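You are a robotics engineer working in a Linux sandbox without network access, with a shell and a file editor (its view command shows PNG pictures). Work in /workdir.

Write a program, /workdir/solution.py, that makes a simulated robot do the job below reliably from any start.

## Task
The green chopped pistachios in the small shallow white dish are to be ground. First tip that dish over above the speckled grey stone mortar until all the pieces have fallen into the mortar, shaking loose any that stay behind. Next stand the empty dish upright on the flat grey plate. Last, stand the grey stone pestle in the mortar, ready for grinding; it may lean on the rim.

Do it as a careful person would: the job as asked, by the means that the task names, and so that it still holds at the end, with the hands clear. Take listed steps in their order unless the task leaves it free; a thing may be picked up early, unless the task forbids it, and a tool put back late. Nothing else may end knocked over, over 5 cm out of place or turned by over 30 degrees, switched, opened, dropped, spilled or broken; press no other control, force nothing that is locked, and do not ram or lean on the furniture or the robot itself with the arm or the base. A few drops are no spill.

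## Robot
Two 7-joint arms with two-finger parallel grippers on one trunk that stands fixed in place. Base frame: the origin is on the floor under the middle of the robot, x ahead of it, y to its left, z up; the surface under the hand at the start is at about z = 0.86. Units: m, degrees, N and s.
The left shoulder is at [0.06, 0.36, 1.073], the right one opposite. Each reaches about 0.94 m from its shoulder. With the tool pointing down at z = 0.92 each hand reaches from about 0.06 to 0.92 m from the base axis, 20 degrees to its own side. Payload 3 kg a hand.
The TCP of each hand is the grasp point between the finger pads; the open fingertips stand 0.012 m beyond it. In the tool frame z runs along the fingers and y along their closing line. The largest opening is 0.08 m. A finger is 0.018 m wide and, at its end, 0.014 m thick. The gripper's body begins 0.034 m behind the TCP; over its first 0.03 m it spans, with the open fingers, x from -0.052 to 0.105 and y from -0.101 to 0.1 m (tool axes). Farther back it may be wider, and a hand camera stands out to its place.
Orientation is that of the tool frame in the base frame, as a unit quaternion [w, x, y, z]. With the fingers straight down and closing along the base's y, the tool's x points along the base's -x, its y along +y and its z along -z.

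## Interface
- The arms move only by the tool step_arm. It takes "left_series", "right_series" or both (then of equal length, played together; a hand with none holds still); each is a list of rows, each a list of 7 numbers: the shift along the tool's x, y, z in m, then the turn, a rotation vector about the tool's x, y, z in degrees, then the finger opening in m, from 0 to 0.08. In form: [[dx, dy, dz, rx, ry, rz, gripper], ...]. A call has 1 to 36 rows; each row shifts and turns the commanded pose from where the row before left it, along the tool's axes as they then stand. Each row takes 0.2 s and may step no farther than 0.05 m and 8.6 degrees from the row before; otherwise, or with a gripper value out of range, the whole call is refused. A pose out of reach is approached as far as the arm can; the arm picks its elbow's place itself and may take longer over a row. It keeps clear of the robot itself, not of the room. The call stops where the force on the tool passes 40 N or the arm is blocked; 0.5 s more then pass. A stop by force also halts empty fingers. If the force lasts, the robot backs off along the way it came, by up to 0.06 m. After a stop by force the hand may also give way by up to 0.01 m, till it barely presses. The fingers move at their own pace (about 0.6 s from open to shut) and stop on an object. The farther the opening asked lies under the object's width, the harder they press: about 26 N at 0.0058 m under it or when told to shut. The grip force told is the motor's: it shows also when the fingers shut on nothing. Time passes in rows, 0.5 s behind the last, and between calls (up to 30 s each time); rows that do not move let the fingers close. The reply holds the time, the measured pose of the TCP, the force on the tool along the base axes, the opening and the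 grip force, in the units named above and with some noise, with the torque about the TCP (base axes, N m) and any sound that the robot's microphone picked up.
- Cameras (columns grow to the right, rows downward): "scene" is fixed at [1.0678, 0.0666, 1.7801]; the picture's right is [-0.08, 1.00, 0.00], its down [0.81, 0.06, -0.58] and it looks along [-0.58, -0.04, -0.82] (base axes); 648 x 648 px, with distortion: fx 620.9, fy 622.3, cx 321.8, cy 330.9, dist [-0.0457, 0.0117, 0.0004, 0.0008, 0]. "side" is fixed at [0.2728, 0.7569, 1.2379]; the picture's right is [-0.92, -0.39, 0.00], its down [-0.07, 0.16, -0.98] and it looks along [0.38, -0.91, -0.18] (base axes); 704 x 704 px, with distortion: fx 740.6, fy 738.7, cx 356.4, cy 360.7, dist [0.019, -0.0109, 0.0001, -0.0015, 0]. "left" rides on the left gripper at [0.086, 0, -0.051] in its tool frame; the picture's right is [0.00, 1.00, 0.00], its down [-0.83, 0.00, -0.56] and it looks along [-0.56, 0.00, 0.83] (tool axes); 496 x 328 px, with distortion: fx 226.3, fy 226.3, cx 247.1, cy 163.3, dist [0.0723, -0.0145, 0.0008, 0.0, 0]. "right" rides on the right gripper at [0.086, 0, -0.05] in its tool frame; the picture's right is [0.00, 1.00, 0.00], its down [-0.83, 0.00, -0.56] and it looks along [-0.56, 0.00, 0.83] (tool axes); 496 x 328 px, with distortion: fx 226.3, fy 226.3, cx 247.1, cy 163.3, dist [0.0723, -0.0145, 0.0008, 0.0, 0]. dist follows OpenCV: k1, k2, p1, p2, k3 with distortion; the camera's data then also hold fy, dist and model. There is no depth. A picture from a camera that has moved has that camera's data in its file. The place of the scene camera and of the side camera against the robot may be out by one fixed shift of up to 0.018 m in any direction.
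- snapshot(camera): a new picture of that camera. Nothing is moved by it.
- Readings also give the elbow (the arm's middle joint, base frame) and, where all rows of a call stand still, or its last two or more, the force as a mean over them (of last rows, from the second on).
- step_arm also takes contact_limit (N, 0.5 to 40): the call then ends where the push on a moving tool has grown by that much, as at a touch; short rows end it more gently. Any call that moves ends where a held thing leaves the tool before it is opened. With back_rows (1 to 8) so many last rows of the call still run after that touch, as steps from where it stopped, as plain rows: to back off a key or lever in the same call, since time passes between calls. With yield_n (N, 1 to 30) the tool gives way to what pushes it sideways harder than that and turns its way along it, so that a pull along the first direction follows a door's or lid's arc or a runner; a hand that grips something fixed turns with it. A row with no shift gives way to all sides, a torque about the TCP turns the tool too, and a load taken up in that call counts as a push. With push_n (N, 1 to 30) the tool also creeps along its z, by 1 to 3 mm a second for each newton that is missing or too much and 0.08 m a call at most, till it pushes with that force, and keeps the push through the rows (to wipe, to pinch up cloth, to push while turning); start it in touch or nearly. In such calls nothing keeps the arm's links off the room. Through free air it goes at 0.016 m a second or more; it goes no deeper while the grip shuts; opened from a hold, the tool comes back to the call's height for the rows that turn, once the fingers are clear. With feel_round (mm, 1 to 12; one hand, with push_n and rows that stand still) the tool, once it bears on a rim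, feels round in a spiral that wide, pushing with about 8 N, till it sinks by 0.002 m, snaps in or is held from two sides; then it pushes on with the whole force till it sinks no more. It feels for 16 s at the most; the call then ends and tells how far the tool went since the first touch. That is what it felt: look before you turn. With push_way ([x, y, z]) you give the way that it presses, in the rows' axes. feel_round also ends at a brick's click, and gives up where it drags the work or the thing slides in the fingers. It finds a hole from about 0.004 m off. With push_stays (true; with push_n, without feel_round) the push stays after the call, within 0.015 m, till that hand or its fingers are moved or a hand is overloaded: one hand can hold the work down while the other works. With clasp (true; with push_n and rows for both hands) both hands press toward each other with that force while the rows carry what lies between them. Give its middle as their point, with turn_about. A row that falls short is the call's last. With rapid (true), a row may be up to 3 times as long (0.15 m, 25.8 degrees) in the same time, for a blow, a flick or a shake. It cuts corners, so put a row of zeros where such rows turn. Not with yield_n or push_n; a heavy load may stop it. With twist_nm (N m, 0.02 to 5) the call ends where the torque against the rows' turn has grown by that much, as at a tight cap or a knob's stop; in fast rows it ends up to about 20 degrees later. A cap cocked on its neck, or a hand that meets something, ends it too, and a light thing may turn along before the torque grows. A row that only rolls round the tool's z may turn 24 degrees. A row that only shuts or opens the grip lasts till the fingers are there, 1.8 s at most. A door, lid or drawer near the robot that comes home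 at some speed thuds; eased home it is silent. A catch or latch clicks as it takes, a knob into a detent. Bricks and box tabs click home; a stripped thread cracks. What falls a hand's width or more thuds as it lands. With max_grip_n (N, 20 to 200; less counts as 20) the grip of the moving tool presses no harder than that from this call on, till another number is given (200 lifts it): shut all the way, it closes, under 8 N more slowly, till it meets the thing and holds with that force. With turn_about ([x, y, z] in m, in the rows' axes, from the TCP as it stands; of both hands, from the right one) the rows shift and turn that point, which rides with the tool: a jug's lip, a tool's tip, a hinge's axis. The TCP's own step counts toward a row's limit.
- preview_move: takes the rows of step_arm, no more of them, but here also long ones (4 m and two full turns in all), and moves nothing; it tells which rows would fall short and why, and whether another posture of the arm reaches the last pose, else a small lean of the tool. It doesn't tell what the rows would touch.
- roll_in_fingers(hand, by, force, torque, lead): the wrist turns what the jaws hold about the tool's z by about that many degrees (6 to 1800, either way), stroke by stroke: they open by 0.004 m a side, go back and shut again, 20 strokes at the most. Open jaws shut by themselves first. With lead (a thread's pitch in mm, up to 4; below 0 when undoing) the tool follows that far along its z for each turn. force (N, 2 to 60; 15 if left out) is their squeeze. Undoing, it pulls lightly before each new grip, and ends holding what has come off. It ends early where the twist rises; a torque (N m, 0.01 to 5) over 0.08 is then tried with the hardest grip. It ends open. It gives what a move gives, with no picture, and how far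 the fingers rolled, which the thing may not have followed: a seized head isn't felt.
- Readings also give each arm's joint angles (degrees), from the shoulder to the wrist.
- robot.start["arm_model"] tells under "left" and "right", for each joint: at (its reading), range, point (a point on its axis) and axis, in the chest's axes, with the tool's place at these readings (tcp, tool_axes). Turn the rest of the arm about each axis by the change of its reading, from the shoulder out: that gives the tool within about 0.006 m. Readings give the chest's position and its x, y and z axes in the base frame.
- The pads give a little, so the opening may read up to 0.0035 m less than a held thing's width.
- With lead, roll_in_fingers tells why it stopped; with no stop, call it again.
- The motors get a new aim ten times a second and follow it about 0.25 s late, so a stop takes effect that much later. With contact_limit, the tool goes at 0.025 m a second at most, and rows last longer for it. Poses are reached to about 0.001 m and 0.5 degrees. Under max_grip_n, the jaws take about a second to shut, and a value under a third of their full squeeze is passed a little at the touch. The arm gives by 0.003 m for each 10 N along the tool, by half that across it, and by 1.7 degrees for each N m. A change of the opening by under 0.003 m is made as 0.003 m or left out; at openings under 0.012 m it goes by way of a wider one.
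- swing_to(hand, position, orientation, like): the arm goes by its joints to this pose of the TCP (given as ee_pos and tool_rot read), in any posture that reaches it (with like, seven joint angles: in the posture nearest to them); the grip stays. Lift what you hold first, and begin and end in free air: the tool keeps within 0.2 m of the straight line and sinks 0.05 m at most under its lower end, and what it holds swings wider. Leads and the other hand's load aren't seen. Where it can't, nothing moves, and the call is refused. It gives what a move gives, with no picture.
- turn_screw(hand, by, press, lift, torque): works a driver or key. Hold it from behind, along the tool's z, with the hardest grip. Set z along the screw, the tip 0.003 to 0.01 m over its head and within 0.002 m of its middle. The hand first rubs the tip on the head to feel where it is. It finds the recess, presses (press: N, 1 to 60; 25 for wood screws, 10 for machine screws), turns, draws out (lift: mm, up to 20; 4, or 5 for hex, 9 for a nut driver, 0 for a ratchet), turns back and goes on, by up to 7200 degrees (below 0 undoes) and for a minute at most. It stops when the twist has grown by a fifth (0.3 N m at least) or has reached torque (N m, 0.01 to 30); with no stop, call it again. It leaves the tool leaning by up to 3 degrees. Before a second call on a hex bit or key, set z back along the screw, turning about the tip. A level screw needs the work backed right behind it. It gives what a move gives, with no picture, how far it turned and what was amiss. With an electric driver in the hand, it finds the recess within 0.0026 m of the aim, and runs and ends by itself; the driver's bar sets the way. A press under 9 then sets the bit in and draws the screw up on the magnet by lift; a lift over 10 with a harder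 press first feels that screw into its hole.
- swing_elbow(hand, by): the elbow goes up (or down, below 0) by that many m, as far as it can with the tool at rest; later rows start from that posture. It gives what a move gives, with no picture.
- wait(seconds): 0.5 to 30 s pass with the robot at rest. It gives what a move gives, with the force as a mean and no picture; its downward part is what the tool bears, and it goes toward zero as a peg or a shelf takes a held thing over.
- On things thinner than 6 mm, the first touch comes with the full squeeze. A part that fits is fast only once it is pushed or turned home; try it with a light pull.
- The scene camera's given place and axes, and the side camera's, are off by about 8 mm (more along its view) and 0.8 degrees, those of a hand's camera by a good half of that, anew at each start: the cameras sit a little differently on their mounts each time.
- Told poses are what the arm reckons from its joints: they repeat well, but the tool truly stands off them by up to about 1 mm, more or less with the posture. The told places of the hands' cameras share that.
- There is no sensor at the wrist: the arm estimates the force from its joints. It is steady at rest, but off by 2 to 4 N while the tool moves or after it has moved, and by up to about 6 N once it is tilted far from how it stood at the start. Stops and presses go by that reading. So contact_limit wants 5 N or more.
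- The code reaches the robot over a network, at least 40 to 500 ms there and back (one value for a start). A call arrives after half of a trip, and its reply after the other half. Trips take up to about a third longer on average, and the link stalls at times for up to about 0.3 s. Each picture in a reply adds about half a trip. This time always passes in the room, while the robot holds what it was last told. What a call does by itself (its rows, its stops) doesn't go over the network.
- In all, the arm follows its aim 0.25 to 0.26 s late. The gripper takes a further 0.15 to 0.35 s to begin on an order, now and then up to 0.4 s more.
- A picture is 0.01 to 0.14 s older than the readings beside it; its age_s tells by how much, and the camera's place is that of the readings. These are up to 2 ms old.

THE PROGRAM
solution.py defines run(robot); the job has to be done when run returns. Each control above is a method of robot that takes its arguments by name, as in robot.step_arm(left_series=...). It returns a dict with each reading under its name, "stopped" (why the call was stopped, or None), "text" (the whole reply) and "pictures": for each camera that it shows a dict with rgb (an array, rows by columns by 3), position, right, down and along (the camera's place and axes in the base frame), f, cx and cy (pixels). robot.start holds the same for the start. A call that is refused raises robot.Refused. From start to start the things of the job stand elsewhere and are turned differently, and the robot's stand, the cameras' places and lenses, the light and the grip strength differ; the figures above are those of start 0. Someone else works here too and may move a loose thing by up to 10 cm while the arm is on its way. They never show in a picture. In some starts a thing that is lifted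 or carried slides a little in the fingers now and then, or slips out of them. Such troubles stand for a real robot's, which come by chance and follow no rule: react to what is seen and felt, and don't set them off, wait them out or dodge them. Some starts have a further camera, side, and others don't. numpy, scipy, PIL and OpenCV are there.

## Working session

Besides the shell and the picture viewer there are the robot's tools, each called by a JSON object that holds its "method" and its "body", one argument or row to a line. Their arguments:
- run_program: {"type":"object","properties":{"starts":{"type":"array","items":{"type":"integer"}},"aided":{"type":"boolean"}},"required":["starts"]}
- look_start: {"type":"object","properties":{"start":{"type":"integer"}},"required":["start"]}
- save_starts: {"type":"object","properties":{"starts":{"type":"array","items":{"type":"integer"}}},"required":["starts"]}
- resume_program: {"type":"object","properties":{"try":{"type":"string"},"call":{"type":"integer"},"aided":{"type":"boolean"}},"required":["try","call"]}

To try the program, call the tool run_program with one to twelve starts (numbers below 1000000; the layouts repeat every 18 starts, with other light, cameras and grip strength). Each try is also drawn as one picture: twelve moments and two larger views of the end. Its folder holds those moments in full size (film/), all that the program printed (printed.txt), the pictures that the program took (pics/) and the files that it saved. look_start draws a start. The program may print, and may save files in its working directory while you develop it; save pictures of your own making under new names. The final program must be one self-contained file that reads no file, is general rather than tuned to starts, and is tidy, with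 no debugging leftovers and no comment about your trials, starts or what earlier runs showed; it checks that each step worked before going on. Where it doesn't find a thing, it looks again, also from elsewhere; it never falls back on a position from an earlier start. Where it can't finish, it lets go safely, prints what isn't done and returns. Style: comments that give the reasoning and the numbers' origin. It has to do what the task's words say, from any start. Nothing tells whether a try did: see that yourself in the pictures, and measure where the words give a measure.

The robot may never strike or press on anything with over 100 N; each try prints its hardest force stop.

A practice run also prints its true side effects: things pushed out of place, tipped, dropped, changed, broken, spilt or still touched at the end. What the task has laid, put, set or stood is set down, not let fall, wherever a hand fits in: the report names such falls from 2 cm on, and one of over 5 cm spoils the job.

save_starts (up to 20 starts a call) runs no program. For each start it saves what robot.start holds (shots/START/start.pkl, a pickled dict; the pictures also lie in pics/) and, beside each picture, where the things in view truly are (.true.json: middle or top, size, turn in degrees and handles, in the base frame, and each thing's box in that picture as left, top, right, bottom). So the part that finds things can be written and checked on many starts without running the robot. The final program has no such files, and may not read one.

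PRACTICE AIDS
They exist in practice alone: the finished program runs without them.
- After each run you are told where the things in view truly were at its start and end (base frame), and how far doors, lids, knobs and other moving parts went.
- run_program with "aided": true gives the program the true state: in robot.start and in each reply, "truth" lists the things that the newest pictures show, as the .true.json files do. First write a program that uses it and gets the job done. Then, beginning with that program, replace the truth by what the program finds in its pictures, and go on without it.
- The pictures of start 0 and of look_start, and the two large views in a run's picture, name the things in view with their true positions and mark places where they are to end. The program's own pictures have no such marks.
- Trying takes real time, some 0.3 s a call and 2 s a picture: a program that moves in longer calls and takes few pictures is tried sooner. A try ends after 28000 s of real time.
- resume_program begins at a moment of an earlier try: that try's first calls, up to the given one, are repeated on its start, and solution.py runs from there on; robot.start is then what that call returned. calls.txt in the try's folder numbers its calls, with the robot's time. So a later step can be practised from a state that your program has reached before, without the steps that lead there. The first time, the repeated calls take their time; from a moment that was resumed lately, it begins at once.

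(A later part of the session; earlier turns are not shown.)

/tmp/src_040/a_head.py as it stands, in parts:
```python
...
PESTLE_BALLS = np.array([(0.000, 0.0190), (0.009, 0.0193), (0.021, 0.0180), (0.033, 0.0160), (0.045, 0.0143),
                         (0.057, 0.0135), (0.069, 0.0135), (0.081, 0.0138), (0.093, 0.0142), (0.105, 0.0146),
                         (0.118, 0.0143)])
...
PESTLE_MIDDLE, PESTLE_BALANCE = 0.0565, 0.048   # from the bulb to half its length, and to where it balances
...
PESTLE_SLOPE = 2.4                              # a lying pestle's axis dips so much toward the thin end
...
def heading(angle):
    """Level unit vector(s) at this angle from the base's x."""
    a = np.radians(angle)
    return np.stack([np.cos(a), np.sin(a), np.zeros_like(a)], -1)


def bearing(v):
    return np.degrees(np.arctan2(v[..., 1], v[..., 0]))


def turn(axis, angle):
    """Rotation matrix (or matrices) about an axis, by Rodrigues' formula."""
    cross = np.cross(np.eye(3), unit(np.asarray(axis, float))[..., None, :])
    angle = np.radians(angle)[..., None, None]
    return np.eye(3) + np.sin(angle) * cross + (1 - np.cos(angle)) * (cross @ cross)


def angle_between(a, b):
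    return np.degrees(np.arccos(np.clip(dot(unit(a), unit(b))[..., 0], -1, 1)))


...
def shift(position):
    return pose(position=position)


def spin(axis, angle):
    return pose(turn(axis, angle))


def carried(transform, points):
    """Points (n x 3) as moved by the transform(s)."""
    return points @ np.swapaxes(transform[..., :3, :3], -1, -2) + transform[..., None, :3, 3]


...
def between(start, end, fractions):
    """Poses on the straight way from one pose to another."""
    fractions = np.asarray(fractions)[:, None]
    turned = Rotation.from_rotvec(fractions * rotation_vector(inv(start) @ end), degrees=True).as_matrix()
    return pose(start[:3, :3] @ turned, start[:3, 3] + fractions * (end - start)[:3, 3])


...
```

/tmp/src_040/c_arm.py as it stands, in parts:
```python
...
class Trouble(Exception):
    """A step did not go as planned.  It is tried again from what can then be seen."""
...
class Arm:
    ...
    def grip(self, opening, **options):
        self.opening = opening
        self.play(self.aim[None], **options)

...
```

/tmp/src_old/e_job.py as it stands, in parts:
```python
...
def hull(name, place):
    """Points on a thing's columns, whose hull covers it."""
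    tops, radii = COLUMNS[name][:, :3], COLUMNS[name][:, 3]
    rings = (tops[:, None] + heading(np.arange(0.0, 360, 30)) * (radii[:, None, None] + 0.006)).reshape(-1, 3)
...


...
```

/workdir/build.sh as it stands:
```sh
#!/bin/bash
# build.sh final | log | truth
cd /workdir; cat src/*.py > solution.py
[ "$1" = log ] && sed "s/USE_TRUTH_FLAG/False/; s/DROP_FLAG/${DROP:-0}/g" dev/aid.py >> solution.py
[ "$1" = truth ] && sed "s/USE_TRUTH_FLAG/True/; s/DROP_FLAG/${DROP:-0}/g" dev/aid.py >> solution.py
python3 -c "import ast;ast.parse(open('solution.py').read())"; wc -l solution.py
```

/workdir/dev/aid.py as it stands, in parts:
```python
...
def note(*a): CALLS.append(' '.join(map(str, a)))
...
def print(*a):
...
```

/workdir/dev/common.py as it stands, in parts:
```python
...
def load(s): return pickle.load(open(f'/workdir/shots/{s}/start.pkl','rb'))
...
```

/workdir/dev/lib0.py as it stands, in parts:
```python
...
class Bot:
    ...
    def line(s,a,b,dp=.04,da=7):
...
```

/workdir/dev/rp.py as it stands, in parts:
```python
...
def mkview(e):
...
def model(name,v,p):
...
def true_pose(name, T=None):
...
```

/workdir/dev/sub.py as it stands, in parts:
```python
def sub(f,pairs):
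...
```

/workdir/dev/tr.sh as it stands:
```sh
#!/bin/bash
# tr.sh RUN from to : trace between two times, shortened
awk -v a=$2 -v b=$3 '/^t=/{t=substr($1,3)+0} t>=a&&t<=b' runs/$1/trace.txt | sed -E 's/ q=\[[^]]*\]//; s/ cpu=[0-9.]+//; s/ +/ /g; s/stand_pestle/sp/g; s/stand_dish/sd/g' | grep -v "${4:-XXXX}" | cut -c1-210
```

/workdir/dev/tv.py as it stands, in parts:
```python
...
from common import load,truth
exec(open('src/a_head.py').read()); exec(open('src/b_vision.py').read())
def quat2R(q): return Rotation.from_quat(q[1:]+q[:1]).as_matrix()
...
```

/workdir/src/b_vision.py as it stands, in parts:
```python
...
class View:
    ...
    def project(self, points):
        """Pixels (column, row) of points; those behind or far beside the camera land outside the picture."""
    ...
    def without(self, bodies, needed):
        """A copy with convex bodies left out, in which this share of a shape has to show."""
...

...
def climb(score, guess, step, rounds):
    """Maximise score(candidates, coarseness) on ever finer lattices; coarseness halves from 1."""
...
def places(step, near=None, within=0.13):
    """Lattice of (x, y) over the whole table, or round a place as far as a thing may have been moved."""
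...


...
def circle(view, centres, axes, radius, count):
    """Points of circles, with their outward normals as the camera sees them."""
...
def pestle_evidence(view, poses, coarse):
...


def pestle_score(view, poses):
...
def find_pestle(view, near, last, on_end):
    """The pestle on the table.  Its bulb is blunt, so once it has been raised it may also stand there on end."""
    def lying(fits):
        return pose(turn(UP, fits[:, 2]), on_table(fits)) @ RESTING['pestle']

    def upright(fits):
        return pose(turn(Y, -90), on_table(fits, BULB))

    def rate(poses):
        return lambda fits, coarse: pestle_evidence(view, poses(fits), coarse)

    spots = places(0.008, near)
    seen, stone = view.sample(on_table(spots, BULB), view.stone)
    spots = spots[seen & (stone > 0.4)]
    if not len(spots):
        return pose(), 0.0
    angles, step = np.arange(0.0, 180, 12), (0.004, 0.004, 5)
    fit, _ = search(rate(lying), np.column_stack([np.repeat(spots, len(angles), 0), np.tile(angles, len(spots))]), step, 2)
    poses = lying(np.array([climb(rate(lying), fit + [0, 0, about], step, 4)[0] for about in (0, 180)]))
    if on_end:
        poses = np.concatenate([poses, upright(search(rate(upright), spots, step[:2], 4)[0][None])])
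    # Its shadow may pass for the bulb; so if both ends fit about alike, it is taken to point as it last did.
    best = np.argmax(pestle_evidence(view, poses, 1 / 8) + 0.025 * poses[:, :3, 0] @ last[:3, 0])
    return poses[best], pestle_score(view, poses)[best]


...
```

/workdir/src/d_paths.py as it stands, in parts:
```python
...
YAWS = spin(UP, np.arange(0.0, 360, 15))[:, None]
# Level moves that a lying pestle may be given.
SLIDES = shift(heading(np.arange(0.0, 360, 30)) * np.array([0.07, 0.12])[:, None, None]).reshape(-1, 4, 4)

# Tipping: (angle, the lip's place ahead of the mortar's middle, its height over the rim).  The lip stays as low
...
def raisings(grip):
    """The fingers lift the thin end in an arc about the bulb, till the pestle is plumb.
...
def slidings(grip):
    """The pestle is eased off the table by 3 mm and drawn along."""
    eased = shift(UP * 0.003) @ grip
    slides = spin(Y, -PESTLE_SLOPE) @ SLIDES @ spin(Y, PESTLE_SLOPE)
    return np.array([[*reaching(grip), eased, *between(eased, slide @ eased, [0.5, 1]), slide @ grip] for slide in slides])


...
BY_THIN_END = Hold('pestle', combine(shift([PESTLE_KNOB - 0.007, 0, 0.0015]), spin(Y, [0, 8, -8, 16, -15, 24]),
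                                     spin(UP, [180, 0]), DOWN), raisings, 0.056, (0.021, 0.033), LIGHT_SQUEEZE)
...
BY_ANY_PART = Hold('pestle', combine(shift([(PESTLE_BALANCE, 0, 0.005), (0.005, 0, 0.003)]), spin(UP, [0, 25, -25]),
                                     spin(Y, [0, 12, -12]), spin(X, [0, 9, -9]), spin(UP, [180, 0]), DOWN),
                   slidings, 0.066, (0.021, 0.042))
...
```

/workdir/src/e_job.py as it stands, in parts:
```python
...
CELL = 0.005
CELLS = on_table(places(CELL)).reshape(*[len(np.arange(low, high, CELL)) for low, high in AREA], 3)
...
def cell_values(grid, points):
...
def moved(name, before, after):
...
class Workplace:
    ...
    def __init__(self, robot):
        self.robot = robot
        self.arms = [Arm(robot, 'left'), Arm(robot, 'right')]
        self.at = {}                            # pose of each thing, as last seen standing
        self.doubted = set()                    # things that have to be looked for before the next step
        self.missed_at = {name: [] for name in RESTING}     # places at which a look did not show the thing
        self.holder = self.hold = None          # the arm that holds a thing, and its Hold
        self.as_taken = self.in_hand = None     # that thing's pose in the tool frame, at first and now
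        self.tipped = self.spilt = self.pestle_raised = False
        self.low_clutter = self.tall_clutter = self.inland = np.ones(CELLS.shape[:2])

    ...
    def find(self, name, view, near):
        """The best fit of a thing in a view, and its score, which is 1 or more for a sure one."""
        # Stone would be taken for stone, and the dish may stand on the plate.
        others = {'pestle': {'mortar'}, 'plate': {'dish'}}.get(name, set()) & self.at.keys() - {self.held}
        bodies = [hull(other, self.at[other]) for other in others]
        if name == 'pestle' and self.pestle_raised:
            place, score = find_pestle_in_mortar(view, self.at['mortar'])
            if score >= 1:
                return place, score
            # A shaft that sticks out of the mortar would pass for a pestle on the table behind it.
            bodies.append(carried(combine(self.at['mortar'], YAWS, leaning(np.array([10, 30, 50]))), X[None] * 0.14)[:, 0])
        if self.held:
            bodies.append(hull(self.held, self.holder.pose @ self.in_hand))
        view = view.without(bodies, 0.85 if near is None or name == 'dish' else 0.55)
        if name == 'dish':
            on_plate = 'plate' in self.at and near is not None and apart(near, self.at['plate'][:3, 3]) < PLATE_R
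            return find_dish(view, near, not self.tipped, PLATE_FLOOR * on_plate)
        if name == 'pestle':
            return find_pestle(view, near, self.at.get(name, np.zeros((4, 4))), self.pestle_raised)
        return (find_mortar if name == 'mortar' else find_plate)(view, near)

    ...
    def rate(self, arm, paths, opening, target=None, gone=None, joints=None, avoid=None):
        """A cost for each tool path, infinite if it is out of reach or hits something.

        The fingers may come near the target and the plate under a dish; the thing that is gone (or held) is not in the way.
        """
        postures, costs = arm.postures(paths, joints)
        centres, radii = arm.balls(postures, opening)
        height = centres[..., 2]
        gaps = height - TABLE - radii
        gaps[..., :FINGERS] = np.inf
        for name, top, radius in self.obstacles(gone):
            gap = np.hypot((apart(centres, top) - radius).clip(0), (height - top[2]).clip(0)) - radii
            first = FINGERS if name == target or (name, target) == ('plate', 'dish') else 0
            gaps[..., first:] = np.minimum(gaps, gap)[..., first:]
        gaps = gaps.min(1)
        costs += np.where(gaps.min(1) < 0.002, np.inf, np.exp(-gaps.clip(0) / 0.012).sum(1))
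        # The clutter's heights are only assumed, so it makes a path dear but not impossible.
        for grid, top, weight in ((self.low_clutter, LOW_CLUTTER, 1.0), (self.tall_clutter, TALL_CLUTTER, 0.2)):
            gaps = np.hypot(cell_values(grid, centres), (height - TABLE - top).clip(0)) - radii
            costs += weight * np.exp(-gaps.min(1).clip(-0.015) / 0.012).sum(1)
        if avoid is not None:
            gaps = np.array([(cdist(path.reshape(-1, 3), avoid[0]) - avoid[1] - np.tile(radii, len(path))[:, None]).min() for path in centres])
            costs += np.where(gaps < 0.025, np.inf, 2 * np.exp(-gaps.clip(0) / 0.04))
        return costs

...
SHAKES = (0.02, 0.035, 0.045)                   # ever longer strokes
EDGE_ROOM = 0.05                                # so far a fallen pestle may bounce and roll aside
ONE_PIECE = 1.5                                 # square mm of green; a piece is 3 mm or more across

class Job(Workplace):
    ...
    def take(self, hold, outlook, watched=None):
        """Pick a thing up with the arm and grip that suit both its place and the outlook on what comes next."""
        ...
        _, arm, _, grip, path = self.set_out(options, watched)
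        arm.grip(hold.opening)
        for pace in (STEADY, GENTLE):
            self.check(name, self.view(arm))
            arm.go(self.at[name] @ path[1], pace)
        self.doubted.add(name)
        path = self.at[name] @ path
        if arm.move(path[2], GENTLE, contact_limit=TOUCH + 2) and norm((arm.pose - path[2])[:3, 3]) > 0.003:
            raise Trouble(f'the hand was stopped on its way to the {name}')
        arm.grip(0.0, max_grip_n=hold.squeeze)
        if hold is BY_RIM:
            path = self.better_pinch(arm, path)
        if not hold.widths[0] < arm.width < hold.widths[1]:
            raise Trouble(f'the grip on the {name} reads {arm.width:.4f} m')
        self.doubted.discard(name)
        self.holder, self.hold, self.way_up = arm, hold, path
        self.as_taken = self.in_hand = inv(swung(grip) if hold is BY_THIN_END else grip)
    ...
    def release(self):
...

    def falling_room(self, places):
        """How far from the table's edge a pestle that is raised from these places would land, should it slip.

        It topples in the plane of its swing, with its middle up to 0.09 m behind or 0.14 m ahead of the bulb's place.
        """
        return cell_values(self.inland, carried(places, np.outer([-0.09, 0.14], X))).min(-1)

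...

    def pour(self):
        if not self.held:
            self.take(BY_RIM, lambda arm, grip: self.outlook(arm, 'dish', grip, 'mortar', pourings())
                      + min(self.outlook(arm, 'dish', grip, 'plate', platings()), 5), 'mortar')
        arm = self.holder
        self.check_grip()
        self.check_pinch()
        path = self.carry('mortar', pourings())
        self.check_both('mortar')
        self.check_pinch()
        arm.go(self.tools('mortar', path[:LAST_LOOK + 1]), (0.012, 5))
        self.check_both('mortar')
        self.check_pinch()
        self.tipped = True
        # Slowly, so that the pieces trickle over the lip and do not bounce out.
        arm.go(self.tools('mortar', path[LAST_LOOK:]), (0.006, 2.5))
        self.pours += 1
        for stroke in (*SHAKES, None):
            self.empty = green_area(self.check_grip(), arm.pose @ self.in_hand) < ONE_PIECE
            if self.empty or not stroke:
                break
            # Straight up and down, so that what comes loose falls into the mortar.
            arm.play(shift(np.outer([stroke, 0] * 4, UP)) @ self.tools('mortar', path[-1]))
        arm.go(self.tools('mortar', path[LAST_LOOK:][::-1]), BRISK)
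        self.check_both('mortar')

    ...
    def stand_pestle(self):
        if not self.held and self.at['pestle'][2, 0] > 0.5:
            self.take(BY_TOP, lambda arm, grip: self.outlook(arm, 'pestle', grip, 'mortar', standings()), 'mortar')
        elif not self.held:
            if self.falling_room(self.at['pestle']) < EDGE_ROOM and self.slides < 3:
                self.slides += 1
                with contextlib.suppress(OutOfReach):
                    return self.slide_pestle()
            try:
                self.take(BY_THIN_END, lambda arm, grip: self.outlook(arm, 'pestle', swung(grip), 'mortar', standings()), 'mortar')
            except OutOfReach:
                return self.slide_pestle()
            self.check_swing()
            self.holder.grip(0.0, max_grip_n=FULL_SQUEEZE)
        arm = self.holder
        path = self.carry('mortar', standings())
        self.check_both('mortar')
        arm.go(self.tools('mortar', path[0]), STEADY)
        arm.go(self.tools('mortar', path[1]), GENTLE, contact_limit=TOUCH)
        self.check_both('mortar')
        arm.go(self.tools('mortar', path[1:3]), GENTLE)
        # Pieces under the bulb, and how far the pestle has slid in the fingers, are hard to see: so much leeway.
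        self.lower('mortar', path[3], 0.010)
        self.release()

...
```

View /workdir/pics/a.png

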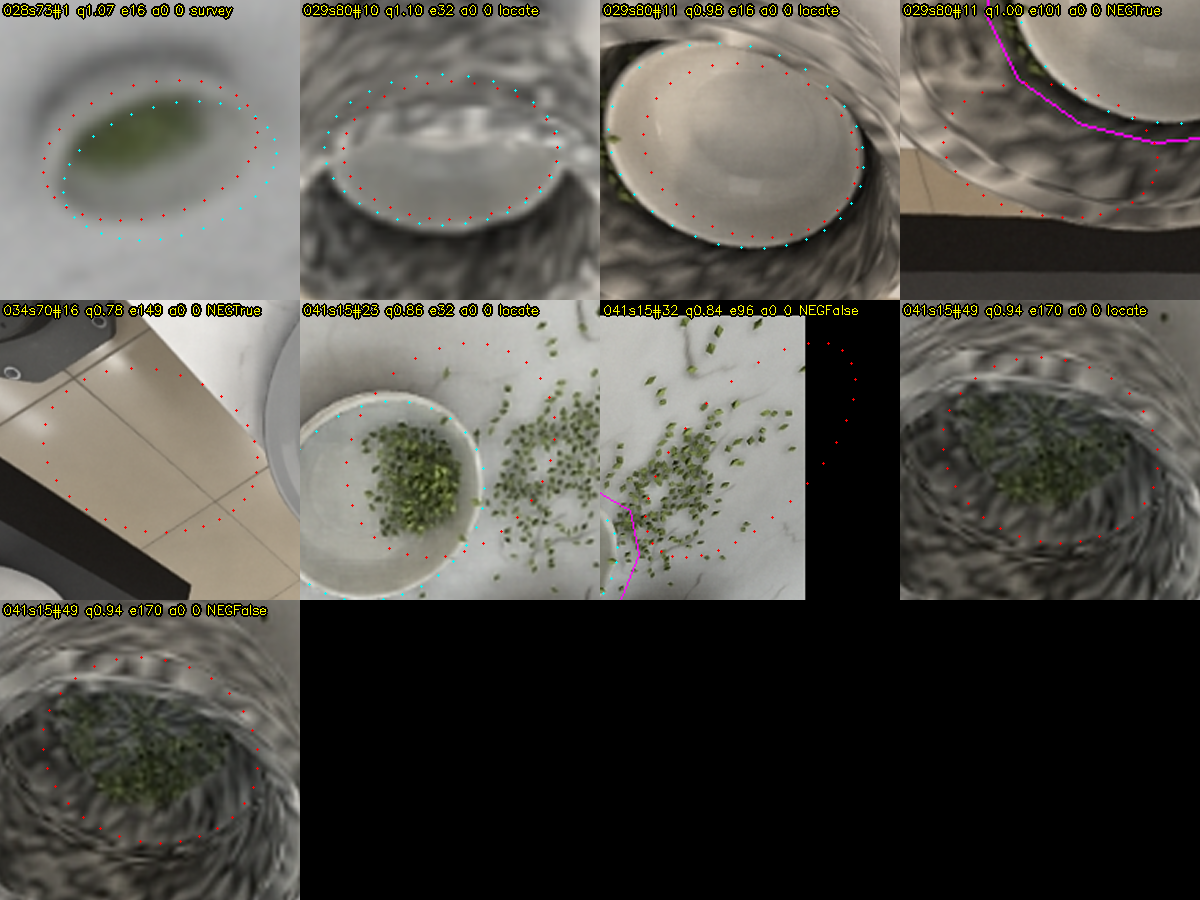

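```bash
cd /workdir; cat > /tmp/p.py <<'E'
exec(open('dev/sub.py').read())
sub('src/e_job.py',[
('''        # Stone would be taken for stone, and the dish may stand on the plate.
        others = {'pestle': {'mortar'}, 'plate': {'dish'}}.get(name, set()) & self.at.keys() - {self.held}
        bodies = [hull(other, self.at[other]) for other in others]
''','''        # Stone would be taken for stone and the filled mortar for the dish, and the dish may stand on the plate.
        other = {'pestle': 'mortar', 'dish': 'mortar' if self.tipped else None, 'plate': 'dish'}.get(name)
        bodies = [hull(other, self.at[other])] if other in self.at and other != self.held else []
''')])
E
python3 /tmp/p.py; export OMP_NUM_THREADS=1; NEG=1 RUNS="028 029 034 041" python3 dev/ev.py dish; ./build.sh log; dev/tr.sh 041_start16 150 235 "preview" | cut -c1-170
```

```text
NEGFalse               good 0 q e | bad 158 (vis 0) q[0.42 0.84 0.94] cpu 0.2
NEGTrue                good 0 q e | bad 58 (vis 0) q[0.62 0.63 0.78] cpu 0.4
locate                 good 40 q[0.57 0.99 2.03] e[3.6 5.2 8. ] | bad 17 (vis 13) q[0.55 0.86 0.94] cpu 0.5
sd                     good 27 q[2.24 2.36 2.52] e[1.3 3.2 4.2] | bad 0 (vis 0) q[] cpu 0.5
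survey                 good 57 q[1.24 1.38 1.51] e[ 5.8  9.8 14. ] | bad 1 (vis 1) q[1.07] cpu 0.2
take<pour              good 74 q[1.11 1.47 2.2 ] e[1.5 3.2 4.3] | bad 0 (vis 0) q[] cpu 0.1
1652 solution.py
t=151.0 l take<slide_pestle<sp n=5 p=[0.8144, 0.2622, 0.9237] w=0.0657 G=0.1 F=[-0.5, -0.4, 0.2] 
 find pestle #31 left q=1.37 err=[-0.9 0.9 -1.9] p=[0.834 0.309 0.88 ]
t=152.5 l take<slide_pestle<sp n=1 p=[0.8144, 0.2622, 0.9233] w=0.0657 G=0.0 F=[-0.7, -0.1, 0.0] 
t=154.9 l take<slide_pestle<sp n=7 p=[0.8148, 0.2644, 0.8833] w=0.0657 G=0.0 F=[-0.4, 1.0, 0.4] 
t=157.0 l grip<take<slide_pestle<sp n=1 p=[0.8147, 0.2639, 0.8834] w=0.0296 G=43.0 F=[0.0, 0.5, 0.6] 
t=160.6 l take<slide_pestle<sp n=14 p=[0.8231, 0.1953, 0.8832] w=0.0296 G=42.9 F=[-3.2, -0.7, -2.2] held err=[-1.1 -0.3 -1.1] tilt=1 
t=162.0 l grip<release<slide_pestle<sp n=1 p=[0.8231, 0.1953, 0.8834] w=0.0657 G=0.2 F=[-2.7, -0.4, 0.1] 
t=163.7 l release<slide_pestle<sp n=5 p=[0.8224, 0.1929, 0.9337] w=0.0657 G=0.1 F=[-1.1, -0.2, -0.3] 
t=165.6 l release<slide_pestle<sp n=5 p=[0.7984, 0.1993, 1.0201] w=0.0657 G=0.0 F=[0.1, 0.3, -1.1] 
 find pestle #32 left q=1.31 err=[-1.6 0.7 -1.9] p=[0.841 0.24 0.88 ]
t=170.1 l set_out<take<sp n=11 p=[0.7727, 0.0783, 0.9971] w=0.0657 G=0.0 F=[0.6, -2.8, -0.7] 
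t=171.5 l grip<take<sp n=1 p=[0.7732, 0.0789, 0.9971] w=0.0559 G=0.1 F=[-0.3, -2.8, -0.8] 
 find pestle #34 left q=1.41 err=[-1.6 -1.7 -1.9] p=[0.84 0.238 0.88 ]
t=174.0 l take<sp n=5 p=[0.7912, 0.1146, 0.9126] w=0.0559 G=0.0 F=[0.4, 1.1, -1.5] 
 find pestle #35 left q=0.93 err=[ 55.9 102.7 -1.9] p=[0.848 0.241 0.88 ]
Trying again: the pestle does not show where it was.
t=175.8 l grip<recover n=1 p=[0.7912, 0.1145, 0.9124] w=0.0707 G=0.1 F=[0.4, 1.3, -2.4] 
t=177.7 l recover n=6 p=[0.7734, 0.0692, 1.0087] w=0.0707 G=0.1 F=[-0.7, -1.0, -2.0] 
 find pestle #36 left q=1.38 err=[-1.6 -2.2 -1.9] p=[0.84 0.237 0.88 ]
t=182.3 l set_out<take<sp n=11 p=[0.7749, 0.0747, 0.9962] w=0.0707 G=0.0 F=[2.1, -0.7, -0.3] 
t=183.7 l grip<take<sp n=1 p=[0.7749, 0.0746, 0.9965] w=0.0559 G=0.0 F=[2.2, -0.8, -0.6] 
 find pestle #38 left q=1.37 err=[-2. -3.1 -1.9] p=[0.84 0.236 0.88 ]
t=186.1 l take<sp n=5 p=[0.7899, 0.1126, 0.9125] w=0.0559 G=0.0 F=[-1.5, 0.6, -0.1] 
 find pestle #39 left q=0.91 err=[37.9 68.3 -1.9] p=[0.83 0.207 0.88 ]
Trying again: the pestle does not show where it was.
t=188.1 l grip<recover n=1 p=[0.79, 0.1133, 0.9119] w=0.0707 G=0.0 F=[-1.3, 0.0, -0.8] 
t=190.1 l recover n=6 p=[0.7712, 0.0687, 1.0082] w=0.0707 G=0.1 F=[-0.3, -0.9, -0.5] 
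 find pestle #40 left q=1.39 err=[-2. -3.1 -1.9] p=[0.84 0.236 0.88 ]
t=194.8 l set_out<take<sp n=11 p=[0.7736, 0.0747, 0.9971] w=0.0707 G=0.1 F=[-0.2, -2.5, 0.2] 
t=196.0 l grip<take<sp n=1 p=[0.7733, 0.0746, 0.9962] w=0.0559 G=0.1 F=[0.3, -3.3, 0.9] 
 find pestle #42 left q=1.41 err=[-2. -3.6 -1.9] p=[0.84 0.236 0.88 ]
t=198.5 l take<sp n=5 p=[0.7896, 0.1134, 0.9115] w=0.0559 G=0.0 F=[-0.1, -0.4, -0.7] 
 find pestle #43 left q=0.93 err=[36. 65.9 -1.9] p=[0.829 0.204 0.88 ]
t=201.3 l take<sp n=7 p=[0.7946, 0.1221, 0.8918] w=0.0559 G=0.0 F=[-0.9, -2.4, -1.2] stopped in row 6 (left hand): the force on the tool changed by as much as was asked; 
Trying again: the hand was stopped on its way to the pestle.
t=202.7 l grip<recover n=1 p=[0.7936, 0.1222, 0.8915] w=0.0707 G=0.0 F=[-1.0, -3.3, -1.5] 
t=204.8 l recover n=7 p=[0.7719, 0.0694, 1.0057] w=0.0707 G=0.1 F=[-0.2, 0.2, -0.8] 
 find pestle #44 left q=1.43 err=[-1.5 -2.5 -1.9] p=[0.84 0.237 0.88 ]
t=209.6 l set_out<take<sp n=11 p=[0.7744, 0.0752, 0.9965] w=0.0707 G=0.0 F=[1.2, -1.8, 0.5] 
t=210.9 l grip<take<sp n=1 p=[0.7742, 0.0751, 0.9967] w=0.0559 G=0.2 F=[1.2, -1.6, 0.7] 
 find pestle #46 left q=1.40 err=[-1.5 -1.5 -1.9] p=[0.84 0.238 0.88 ]
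t=213.4 l take<sp n=5 p=[0.7916, 0.1139, 0.9129] w=0.0559 G=0.0 F=[-0.1, -1.4, -0.9] 
 find pestle #47 left q=0.92 err=[37. 68. -1.9] p=[0.83 0.206 0.88 ]
t=216.4 l take<sp n=7 p=[0.799, 0.1292, 0.8809] w=0.0559 G=0.1 F=[-1.5, -3.6, 6.5] 
t=219.2 l grip<take<sp n=1 p=[0.7995, 0.1298, 0.8804] w=0.0274 G=17.5 F=[-2.0, -1.5, 7.1] 
t=227.3 l take<sp n=36 p=[0.8432, 0.2448, 1.0172] w=0.0274 G=17.5 F=[0.8, 1.2, -4.0] held err=[0.8 0.7 7.7] tilt=96 
 held pestle #48 q=1.00 err=[-1.8 -3.6 7.8] moved=[ 8.5 -0. -0.9]
t=229.1 l grip<sp n=1 p=[0.8438, 0.2453, 1.0174] w=0.0274 G=43.5 F=[0.3, 0.8, -5.6] held err=[-1.2 -3.2 8. ] tilt=96 
t=234.1 r stand_by<set_out<carry<sp n=18 p=[0.6132, -0.0761, 1.1762] w=0.0802 G=0.1 F=[-1.6, -1.0, -1.2] 
```

View /workdir/runs/041_start16/film.png

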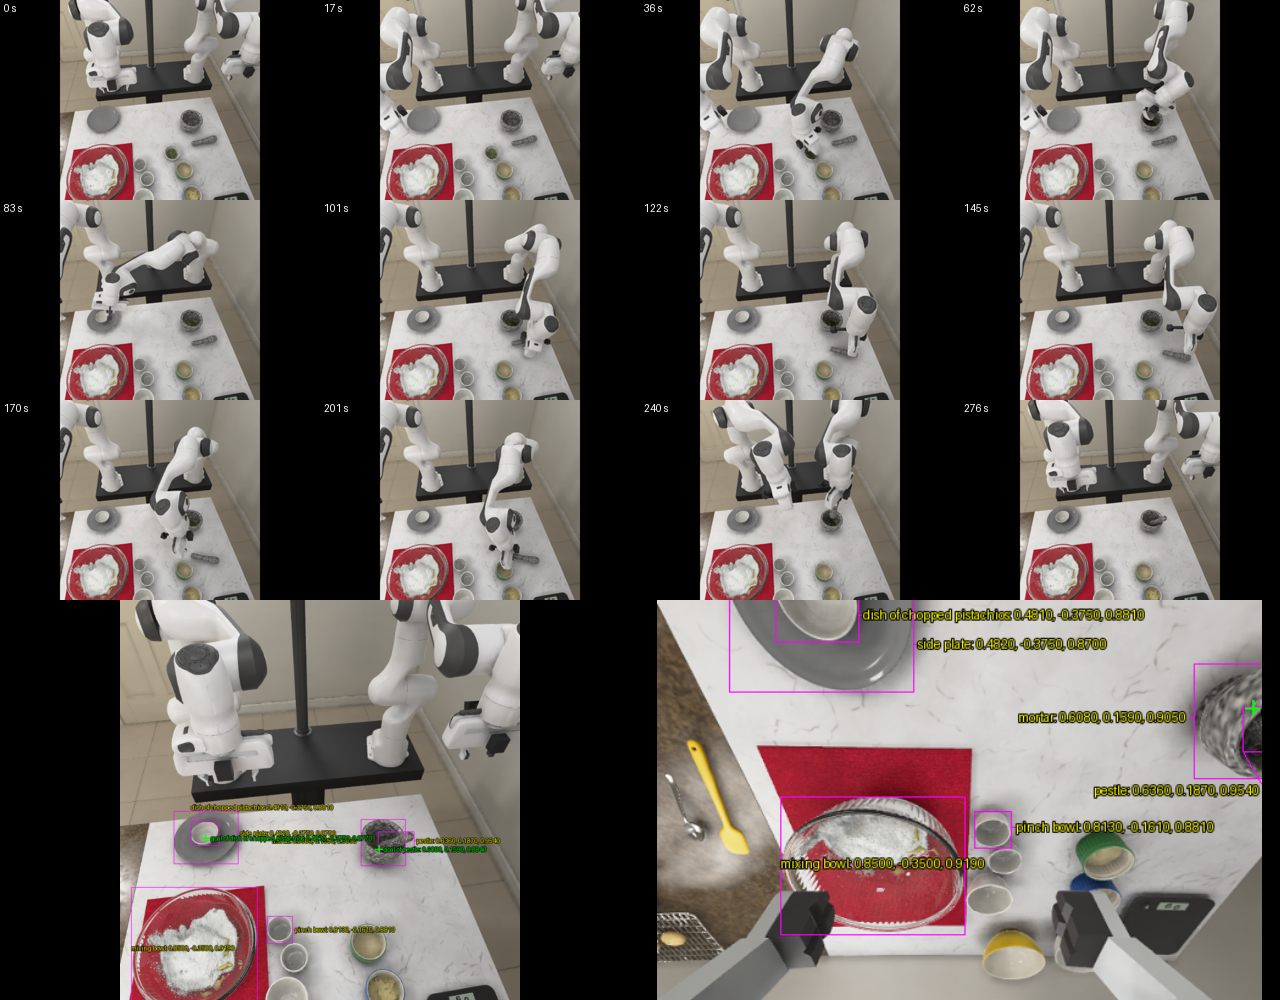

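```bash
cd /workdir; export OMP_NUM_THREADS=1; dev/tr.sh 041_start16 85 166 "preview" | grep -E "find pestle.*#(19|20|21|24|28|32) |n=1[0-9] .*held|take<slide.*held" | cut -c1-170; cat > dev/e7.py <<'E'
exec(open('dev/rp.py').read())
r='runs/041_start16'; L=pickle.load(open(r+'/log.pkl','rb')); low,tall,inland=pickle.load(open(r+'/maps.pkl','rb'))
im=np.zeros(low.shape+(3,),np.uint8); im[inland>0]=90; im[inland>.05]=140; im[low==0]=(200,60,60); im=cv2.resize(im,None,fx=3,fy=3,interpolation=0)
px=lambda p:tuple(int(x) for x in ((p[:2]-CELLS[0,0,:2])/CELL*3)[::-1])
last=None
for e in L:
    if 'pestle' in e['truth']:
        p=true_pose('pestle',e['truth'])
        if p[2,0]<.3 and (last is None or moved('pestle',p,last)>.02):
            last=p; a,b=carried(p,np.outer([0,.13],X)); cv2.line(im,px(a),px(b),(255,255,0),2); cv2.circle(im,px(a),8,(255,255,0),-1)
            print(np.round(p[:2,3],3),round(bearing(p[:3,0])),np.round(cell_values(inland,carried(p,np.outer([-.09,.14],X))),3))
cv2.circle(im,px(np.array(L[0]['truth']['mortar']['centre'])),int(.065/CELL*3),(0,0,255),2)
e=L[35]; v=mkview(e); c=e['calls'][0]; b=e['picture']['rgb'].copy()
for P,col in((model('pestle',v,true_pose('pestle',e['truth'])),(0,255,255)),(model('pestle',v,c[4][0]),(255,0,0))):
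    for p in v.project(P): cv2.circle(b,tuple(int(x) for x in p.clip(-999,999)),2,col,-1)
b=cv2.resize(b,(int(496*im.shape[0]/328),im.shape[0])); cv2.imwrite('pics/a.png',np.hstack([im,b])[...,::-1])
T=true_pose('pestle',e['truth']); w=v.without([hull('mortar',c[3]['at']['mortar'])],.55); print(pestle_score(w,np.array([T,c[4][0]])),pestle_evidence(w,np.array([T,c[4][0]]),1/8))
E
python3 dev/e7.py
```

```text
t=106.6 l take<slide_pestle<sp n=14 p=[0.7868, 0.1982, 0.8833] w=0.0289 G=44.3 F=[-1.9, 0.8, -2.4] held err=[ 4.6 -3.1 -2. ] tilt=6 
 find pestle #24 left q=1.41 err=[ 1.6 4.5 -1.9] p=[0.808 0.249 0.88 ]
t=135.1 l take<slide_pestle<sp n=14 p=[0.8189, 0.2723, 0.8831] w=0.0319 G=44.1 F=[1.1, -1.5, -3.6] held err=[ 2.5 8.7 -2.3] tilt=1 
 find pestle #28 left q=1.36 err=[-0.4 -0.7 -1.9] p=[0.833 0.308 0.88 ]
t=160.6 l take<slide_pestle<sp n=14 p=[0.8231, 0.1953, 0.8832] w=0.0296 G=42.9 F=[-3.2, -0.7, -2.2] held err=[-1.1 -0.3 -1.1] tilt=1 
 find pestle #32 left q=1.31 err=[-1.6 0.7 -1.9] p=[0.841 0.24 0.88 ]
[0.716 0.272] -84 [-0.007  0.227]
[0.806 0.245] -111 [0.027 0.242]
[0.834 0.309] -111 [-0.042  0.177]
[0.842 0.239] -112 [0.032 0.245]
[1.19151958 0.93271783] [1.18769126 1.00045724]
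```

View /workdir/pics/a.png

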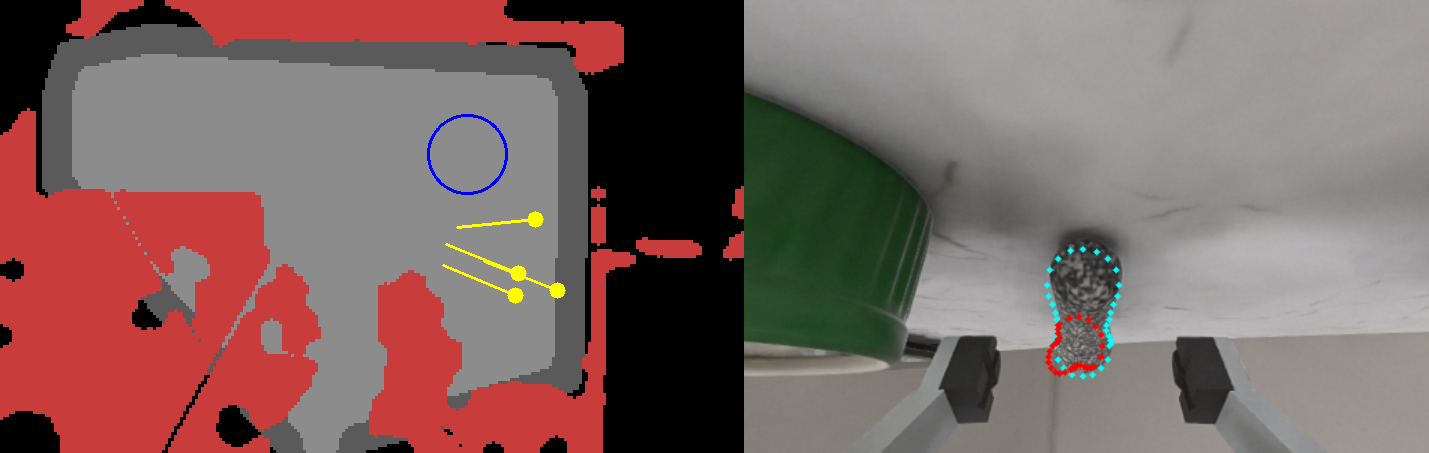

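```bash
cd /workdir; cat > /tmp/p.py <<'E'
exec(open('dev/sub.py').read())
sub('src/b_vision.py',[
('''    poses = lying(np.array([climb(rate(lying), fit + [0, 0, about], step, 4)[0] for about in (0, 180)]))
''','''    # The lattice is too coarse for a close look along the shaft, so the last pose is tried as well.
    guesses = [fit, fit + [0, 0, 180]] + ([] if near is None else [(*near[:2], bearing(last[:3, 0]))])
    poses = lying(np.array([climb(rate(lying), guess, step, 4)[0] for guess in guesses]))
''')])
sub('src/e_job.py',[
('''        self.holder = self.hold = None          # the arm''','''        self.stopped_at = []                    # tool poses at which a hand met something unforeseen
        self.holder = self.hold = None          # the arm'''),
('''        if avoid is not None:
            gaps = np.array(''','''        for place in self.stopped_at:
            costs += 5 * (np.abs(paths - place) < [0.1, 0.1, 0.1, 0.02]).all((2, 3)).any(1)      # within 6 degrees and 0.02 m
        if avoid is not None:
            gaps = np.array('''),
('''            raise Trouble(f'the hand was stopped on its way''','''            self.stopped_at.append(arm.pose)
            raise Trouble(f'the hand was stopped on its way'''),
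])
s=open('src/e_job.py').read()
a=s.index('    def falling_room'); b=s.index('    def pour(self)')
s=s[:a]+'''    def raising_costs(self, places):
        """How ill these places of the lying pestle suit its raising: by reach, by room, and by the table's edge.

        Should it slip, it topples in the plane of its swing, with its middle up to 0.09 m behind or 0.14 m ahead of
        the bulb's place, and may then bounce and roll.
        """
        paths = np.concatenate(places[:, None, None] @ np.concatenate([raisings(grip) for grip in BY_THIN_END.grips]))
        reach = [self.rate(arm, paths, BY_THIN_END.opening, gone='pestle').reshape(len(places), -1).min(1) for arm in self.arms]
        edge = cell_values(self.inland, carried(places, np.outer([-0.09, 0.14], X))).min(1)
        return np.min(reach, 0).clip(max=20) + 2 * np.exp(-self.room_round(places) / 0.03) + 100 * (EDGE_ROOM - edge).clip(0)

    def room_round(self, places):
        """The least bare room round the lying pestle at each of these places."""
        return np.min(self.room(carried(places, np.outer(PESTLE_BALLS[:, 0], X)), 'pestle') - PESTLE_BALLS[:, 1], -1)

    def slide_pestle(self, gain):
        """Draw the pestle over bare table to a place from which raising it costs less by at least the gain."""
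        start = self.at['pestle']
        ends = start @ SLIDES
        costs = self.raising_costs(ends) - self.raising_costs(start[None])
        room = self.room_round(np.array([between(start, end, [0.25, 0.5, 0.75, 1]) for end in ends])).min(1)
        costs[(costs > -gain) | (room < min(self.room_round(start), 0.015))] = np.inf
        # Held by the bulb, the pestle trails its thin end on the table, so it can only be pulled.
        sideways = np.where(angle_between(SLIDES[:, :3, 3], -X) > 35, np.inf, 1.0)
        self.take(BY_ANY_PART, lambda arm, grip: costs + (sideways if grip[0, 3] < PESTLE_BALANCE / 2 else 0))
        self.slides += 1
        self.release()

'''+s[b:]
open('src/e_job.py','w').write(s)
sub('src/e_job.py',[
('''            if self.falling_room(self.at['pestle']) < EDGE_ROOM and self.slides < 3:
                self.slides += 1
                with contextlib.suppress(OutOfReach):
                    return self.slide_pestle()
''','''            if self.slides < 3:
                with contextlib.suppress(OutOfReach):
                    return self.slide_pestle(SLIDE_GAIN)
'''),
('''                return self.slide_pestle()
''','''                return self.slide_pestle(-np.inf)
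'''),
('''EDGE_ROOM = 0.05                                # so far a fallen pestle may bounce and roll aside
''','''EDGE_ROOM = 0.08                                # so far a fallen pestle may bounce and roll
SLIDE_GAIN = 3                                  # a slide has to be worth as much as 0.03 m more room to the edge
'''),
])
sub('src/d_paths.py',[
('''# Level moves that a lying pestle may be given.
SLIDES = shift(heading(np.arange(0.0, 360, 30)) * np.array([0.07, 0.12])[:, None, None]).reshape(-1, 4, 4)
''','''# Level moves that a lying pestle may be given, in its own frame.
SLIDES = shift(np.concatenate([length * heading(np.arange(0.0, 360, 30)) for length in (0.07, 0.12)]) @ turn(Y, PESTLE_SLOPE))
'''),
('''    slides = spin(Y, -PESTLE_SLOPE) @ SLIDES @ spin(Y, PESTLE_SLOPE)
''',''),
('for slide in slides])','for slide in SLIDES])'),
])
E
python3 /tmp/p.py; cat dev/fake.py | head -80
```

```text
"""kinematic stand-in for the robot, to exercise the planner offline"""
import sys,os,time; sys.path.insert(0,'dev'); from common import load,truth
src=open('solution.py').read(); G={}; exec(compile(src,'solution.py','exec'),G); globals().update(G); os.makedirs('/tmp/fake',exist_ok=True)
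class Fake:
    class Refused(Exception): pass
    def __init__(s,n,moves={}):
        s.start=load(n); s.T=truth(n)
        for k,d in moves.items():
            s.T[k]['centre']=list(np.add(s.T[k]['centre'],d))
            if k=='pestle': s.T[k]['handles']=[list(np.add(s.T[k]['handles'][0],d))]
        s.start['truth']=list(s.T.values()); s.arm={h:Arm(s,h) for h in('left','right')}; s.t=0; s.held=None
    def run(s,k,do):
        h='left' if 'left_series' in k else 'right'; a=s.arm[h]; p=a.pose; q=a.joints[None]; short=False
        for r in k[h+'_series']:
            if do: assert norm(r[:3])<.0501 and norm(r[3:6])<8.61,r
            p=p@pose(Rotation.from_rotvec(r[3:6],degrees=True).as_matrix(),r[:3]); q,m=a.solve(p[None],q,10); short|=m[0]>.002
        if not do: return {'text':'fall short' if short else 'ok'}
        a.pose=p; a.joints=q[0]; s.t+=.5+.2*len(k[h+'_series']); w=r[6]
        if w==0 and not s.held:
            n=min(('dish','pestle'),key=lambda n:apart(s.T[n]['centre'],p[:3,3])); s.held=(h,n,inv(p)@true_pose(n,s.T))
        elif s.held and s.held[0]==h:
            j=G['JOB'][0]; n=s.held[1]
            if w>0: s.held=None
            else:
                P=p@j.in_hand
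                if n=='dish': s.T[n]=dict(s.T[n],centre=list(P[:3,3]-P[:3,2]*.0145))
                else:
                    s.T[n]=dict(s.T[n],centre=list(P[:3,3]+P[:3,0]*PESTLE_MIDDLE),handles=[list(P[:3,3]+P[:3,0]*.09)])
        if w==0: w={'dish':.0045,'pestle':.027}[s.held[1]]
        return {'t':round(s.t,1),'text':'','stopped':None,h+'_ee_pos':np.round(p[:3,3],3).tolist(),h+'_tool_rot':np.roll(Rotation.from_matrix(p[:3,:3]).as_quat(),1),h+'_joint angles':q[0].round().tolist(),h+'_width':w,h+'_grip_force':0,h+'_force':0,'truth':list(s.T.values())}
    def step_arm(s,**k): return s.run(k,True)
    def swing_to(s,hand,position,orientation,like):
        a=s.arm[hand]; a.pose=a.rest; a.joints=np.array(like); s.t+=4; h=hand
        return {'t':round(s.t,1),'text':'','stopped':None,h+'_ee_pos':list(position),h+'_tool_rot':list(orientation),h+'_joint angles':like,h+'_width':.05,'truth':list(s.T.values())}
    def preview_move(s,**k): return s.run(k,False)
    def snapshot(s,camera): return {'pictures':s.start['pictures']}
if __name__=='__main__':
    import io,contextlib
    for n in map(int,sys.argv[2:]):
        f=Fake(n); t=time.time(); b=io.StringIO(); cwd=os.getcwd(); os.chdir('/tmp/fake')
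        try:
            with contextlib.redirect_stdout(b): run(f)
        finally:
            os.chdir(cwd); L=b.getvalue().split('\n')
            print('==',n,f'cpu {time.time()-t:.1f} sim {f.t:.0f} pics {len(G["LOG"])}'); print('\n'.join(l for l in L if l and (sys.argv[1]=='v' or l[0]!=' ' or 'preview' in l)))
```

```bash
cd /workdir; export OMP_NUM_THREADS=1; cat >> dev/aid.py <<'E'
_sp = Job.slide_pestle
def slide_pestle(self, gain):
    a = self.at['pestle']; c0 = self.raising_costs(a[None])[0]; edge = lambda p: cell_values(self.inland, carried(p, np.outer([-0.09, 0.14], X))).min()
    try: _sp(self, gain)
    except OutOfReach: note(f'no slide: cost {c0:.1f} edge {edge(a):.3f}'); raise
    b = self.at['pestle']; note(f'slide gain {gain}: cost {c0:.1f} -> {self.raising_costs(b[None])[0]:.1f} edge {edge(a):.3f} -> {edge(b):.3f}')
Job.slide_pestle = slide_pestle
E
./build.sh truth; sed -i "s|print('==',n,f'cpu {time.time()-t:.1f} sim {f.t:.0f} pics {len(G\[\"LOG\"\])}');|print('==',n,f'cpu {time.time()-t:.1f} sim {f.t:.0f}',[c for c in G['CALLS'] if c[:5] in('slide','no sl')]);|" dev/fake.py; (python3 dev/fake.py q 0 1 2 3 4 5 6 7 8 > /tmp/f1.txt 2>&1 &  python3 dev/fake.py q 9 10 11 12 13 14 15 16 17 > /tmp/f2.txt 2>&1; wait); cat /tmp/f1.txt /tmp/f2.txt | grep -v "pestle lean\|The job is done" | cut -c1-260
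```

```text
1668 solution.py
t=108.1 == 0 cpu 12.4 sim 108 ['slide gain 3: cost 4.6 -> 0.4 edge 0.175 -> 0.084', 'no slide: cost 0.3 edge 0.084']
t=88.8 == 1 cpu 8.7 sim 89 ['no slide: cost 0.3 edge 0.143']
t=106.1 == 2 cpu 14.8 sim 106 ['slide gain 3: cost 31.6 -> 0.9 edge -0.033 -> 0.087', 'no slide: cost 0.9 edge 0.087']
t=103.5 == 3 cpu 8.7 sim 104 ['no slide: cost 3.3 edge 0.055']
t=104.7 == 4 cpu 14.6 sim 105 ['slide gain 3: cost 24.0 -> 0.8 edge 0.041 -> 0.088', 'no slide: cost 0.8 edge 0.088']
t=99.2 == 5 cpu 9.4 sim 99 ['no slide: cost 3.0 edge 0.211']
t=112.2 == 6 cpu 13.8 sim 112 ['slide gain 3: cost 20.1 -> 0.5 edge 0.130 -> 0.124', 'no slide: cost 0.5 edge 0.125']
t=104.9 == 7 cpu 13.7 sim 105 ['slide gain 3: cost 27.8 -> 2.1 edge 0.017 -> 0.070', 'no slide: cost 2.0 edge 0.070']
t=114.5 == 8 cpu 12.3 sim 115 ['slide gain 3: cost 3.8 -> 0.5 edge 0.049 -> 0.116', 'no slide: cost 0.5 edge 0.115']
t=109.4 == 9 cpu 10.3 sim 109 ['slide gain 3: cost 16.5 -> 2.7 edge -0.059 -> 0.059', 'no slide: cost 2.7 edge 0.059']
t=104.7 == 10 cpu 13.7 sim 105 ['slide gain 3: cost 21.4 -> 0.7 edge 0.222 -> 0.187', 'no slide: cost 0.7 edge 0.187']
t=110.8 == 11 cpu 13.5 sim 111 ['slide gain 3: cost 20.2 -> 0.6 edge 0.090 -> 0.098', 'no slide: cost 0.6 edge 0.098']
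t=117.3 == 12 cpu 12.0 sim 117 ['slide gain 3: cost 7.2 -> 0.7 edge 0.052 -> 0.083', 'no slide: cost 0.7 edge 0.083']
t=103.8 == 13 cpu 13.5 sim 104 ['slide gain 3: cost 15.4 -> 3.1 edge -0.056 -> 0.053', 'no slide: cost 3.1 edge 0.053']
t=94.2 == 14 cpu 10.8 sim 94 ['no slide: cost 0.8 edge 0.114']
t=113.8 == 15 cpu 10.1 sim 114 ['slide gain 3: cost 16.4 -> 2.9 edge -0.065 -> 0.056', 'no slide: cost 2.9 edge 0.056']
t=110.7 == 16 cpu 15.2 sim 111 ['slide gain 3: cost 29.2 -> 8.8 edge -0.007 -> 0.024', 'no slide: cost 8.8 edge 0.024']
t=106.1 == 17 cpu 17.0 sim 106 ['no slide: cost 2.2 edge 0.067', 'slide gain -inf: cost 2.2 -> 0.6 edge 0.067 -> 0.110', 'no slide: cost 0.6 edge 0.109']
```

```bash
cd /workdir; ./build.sh log; rm -rf /tmp/src_043; cp -r src /tmp/src_043
```

```text
1668 solution.py
```

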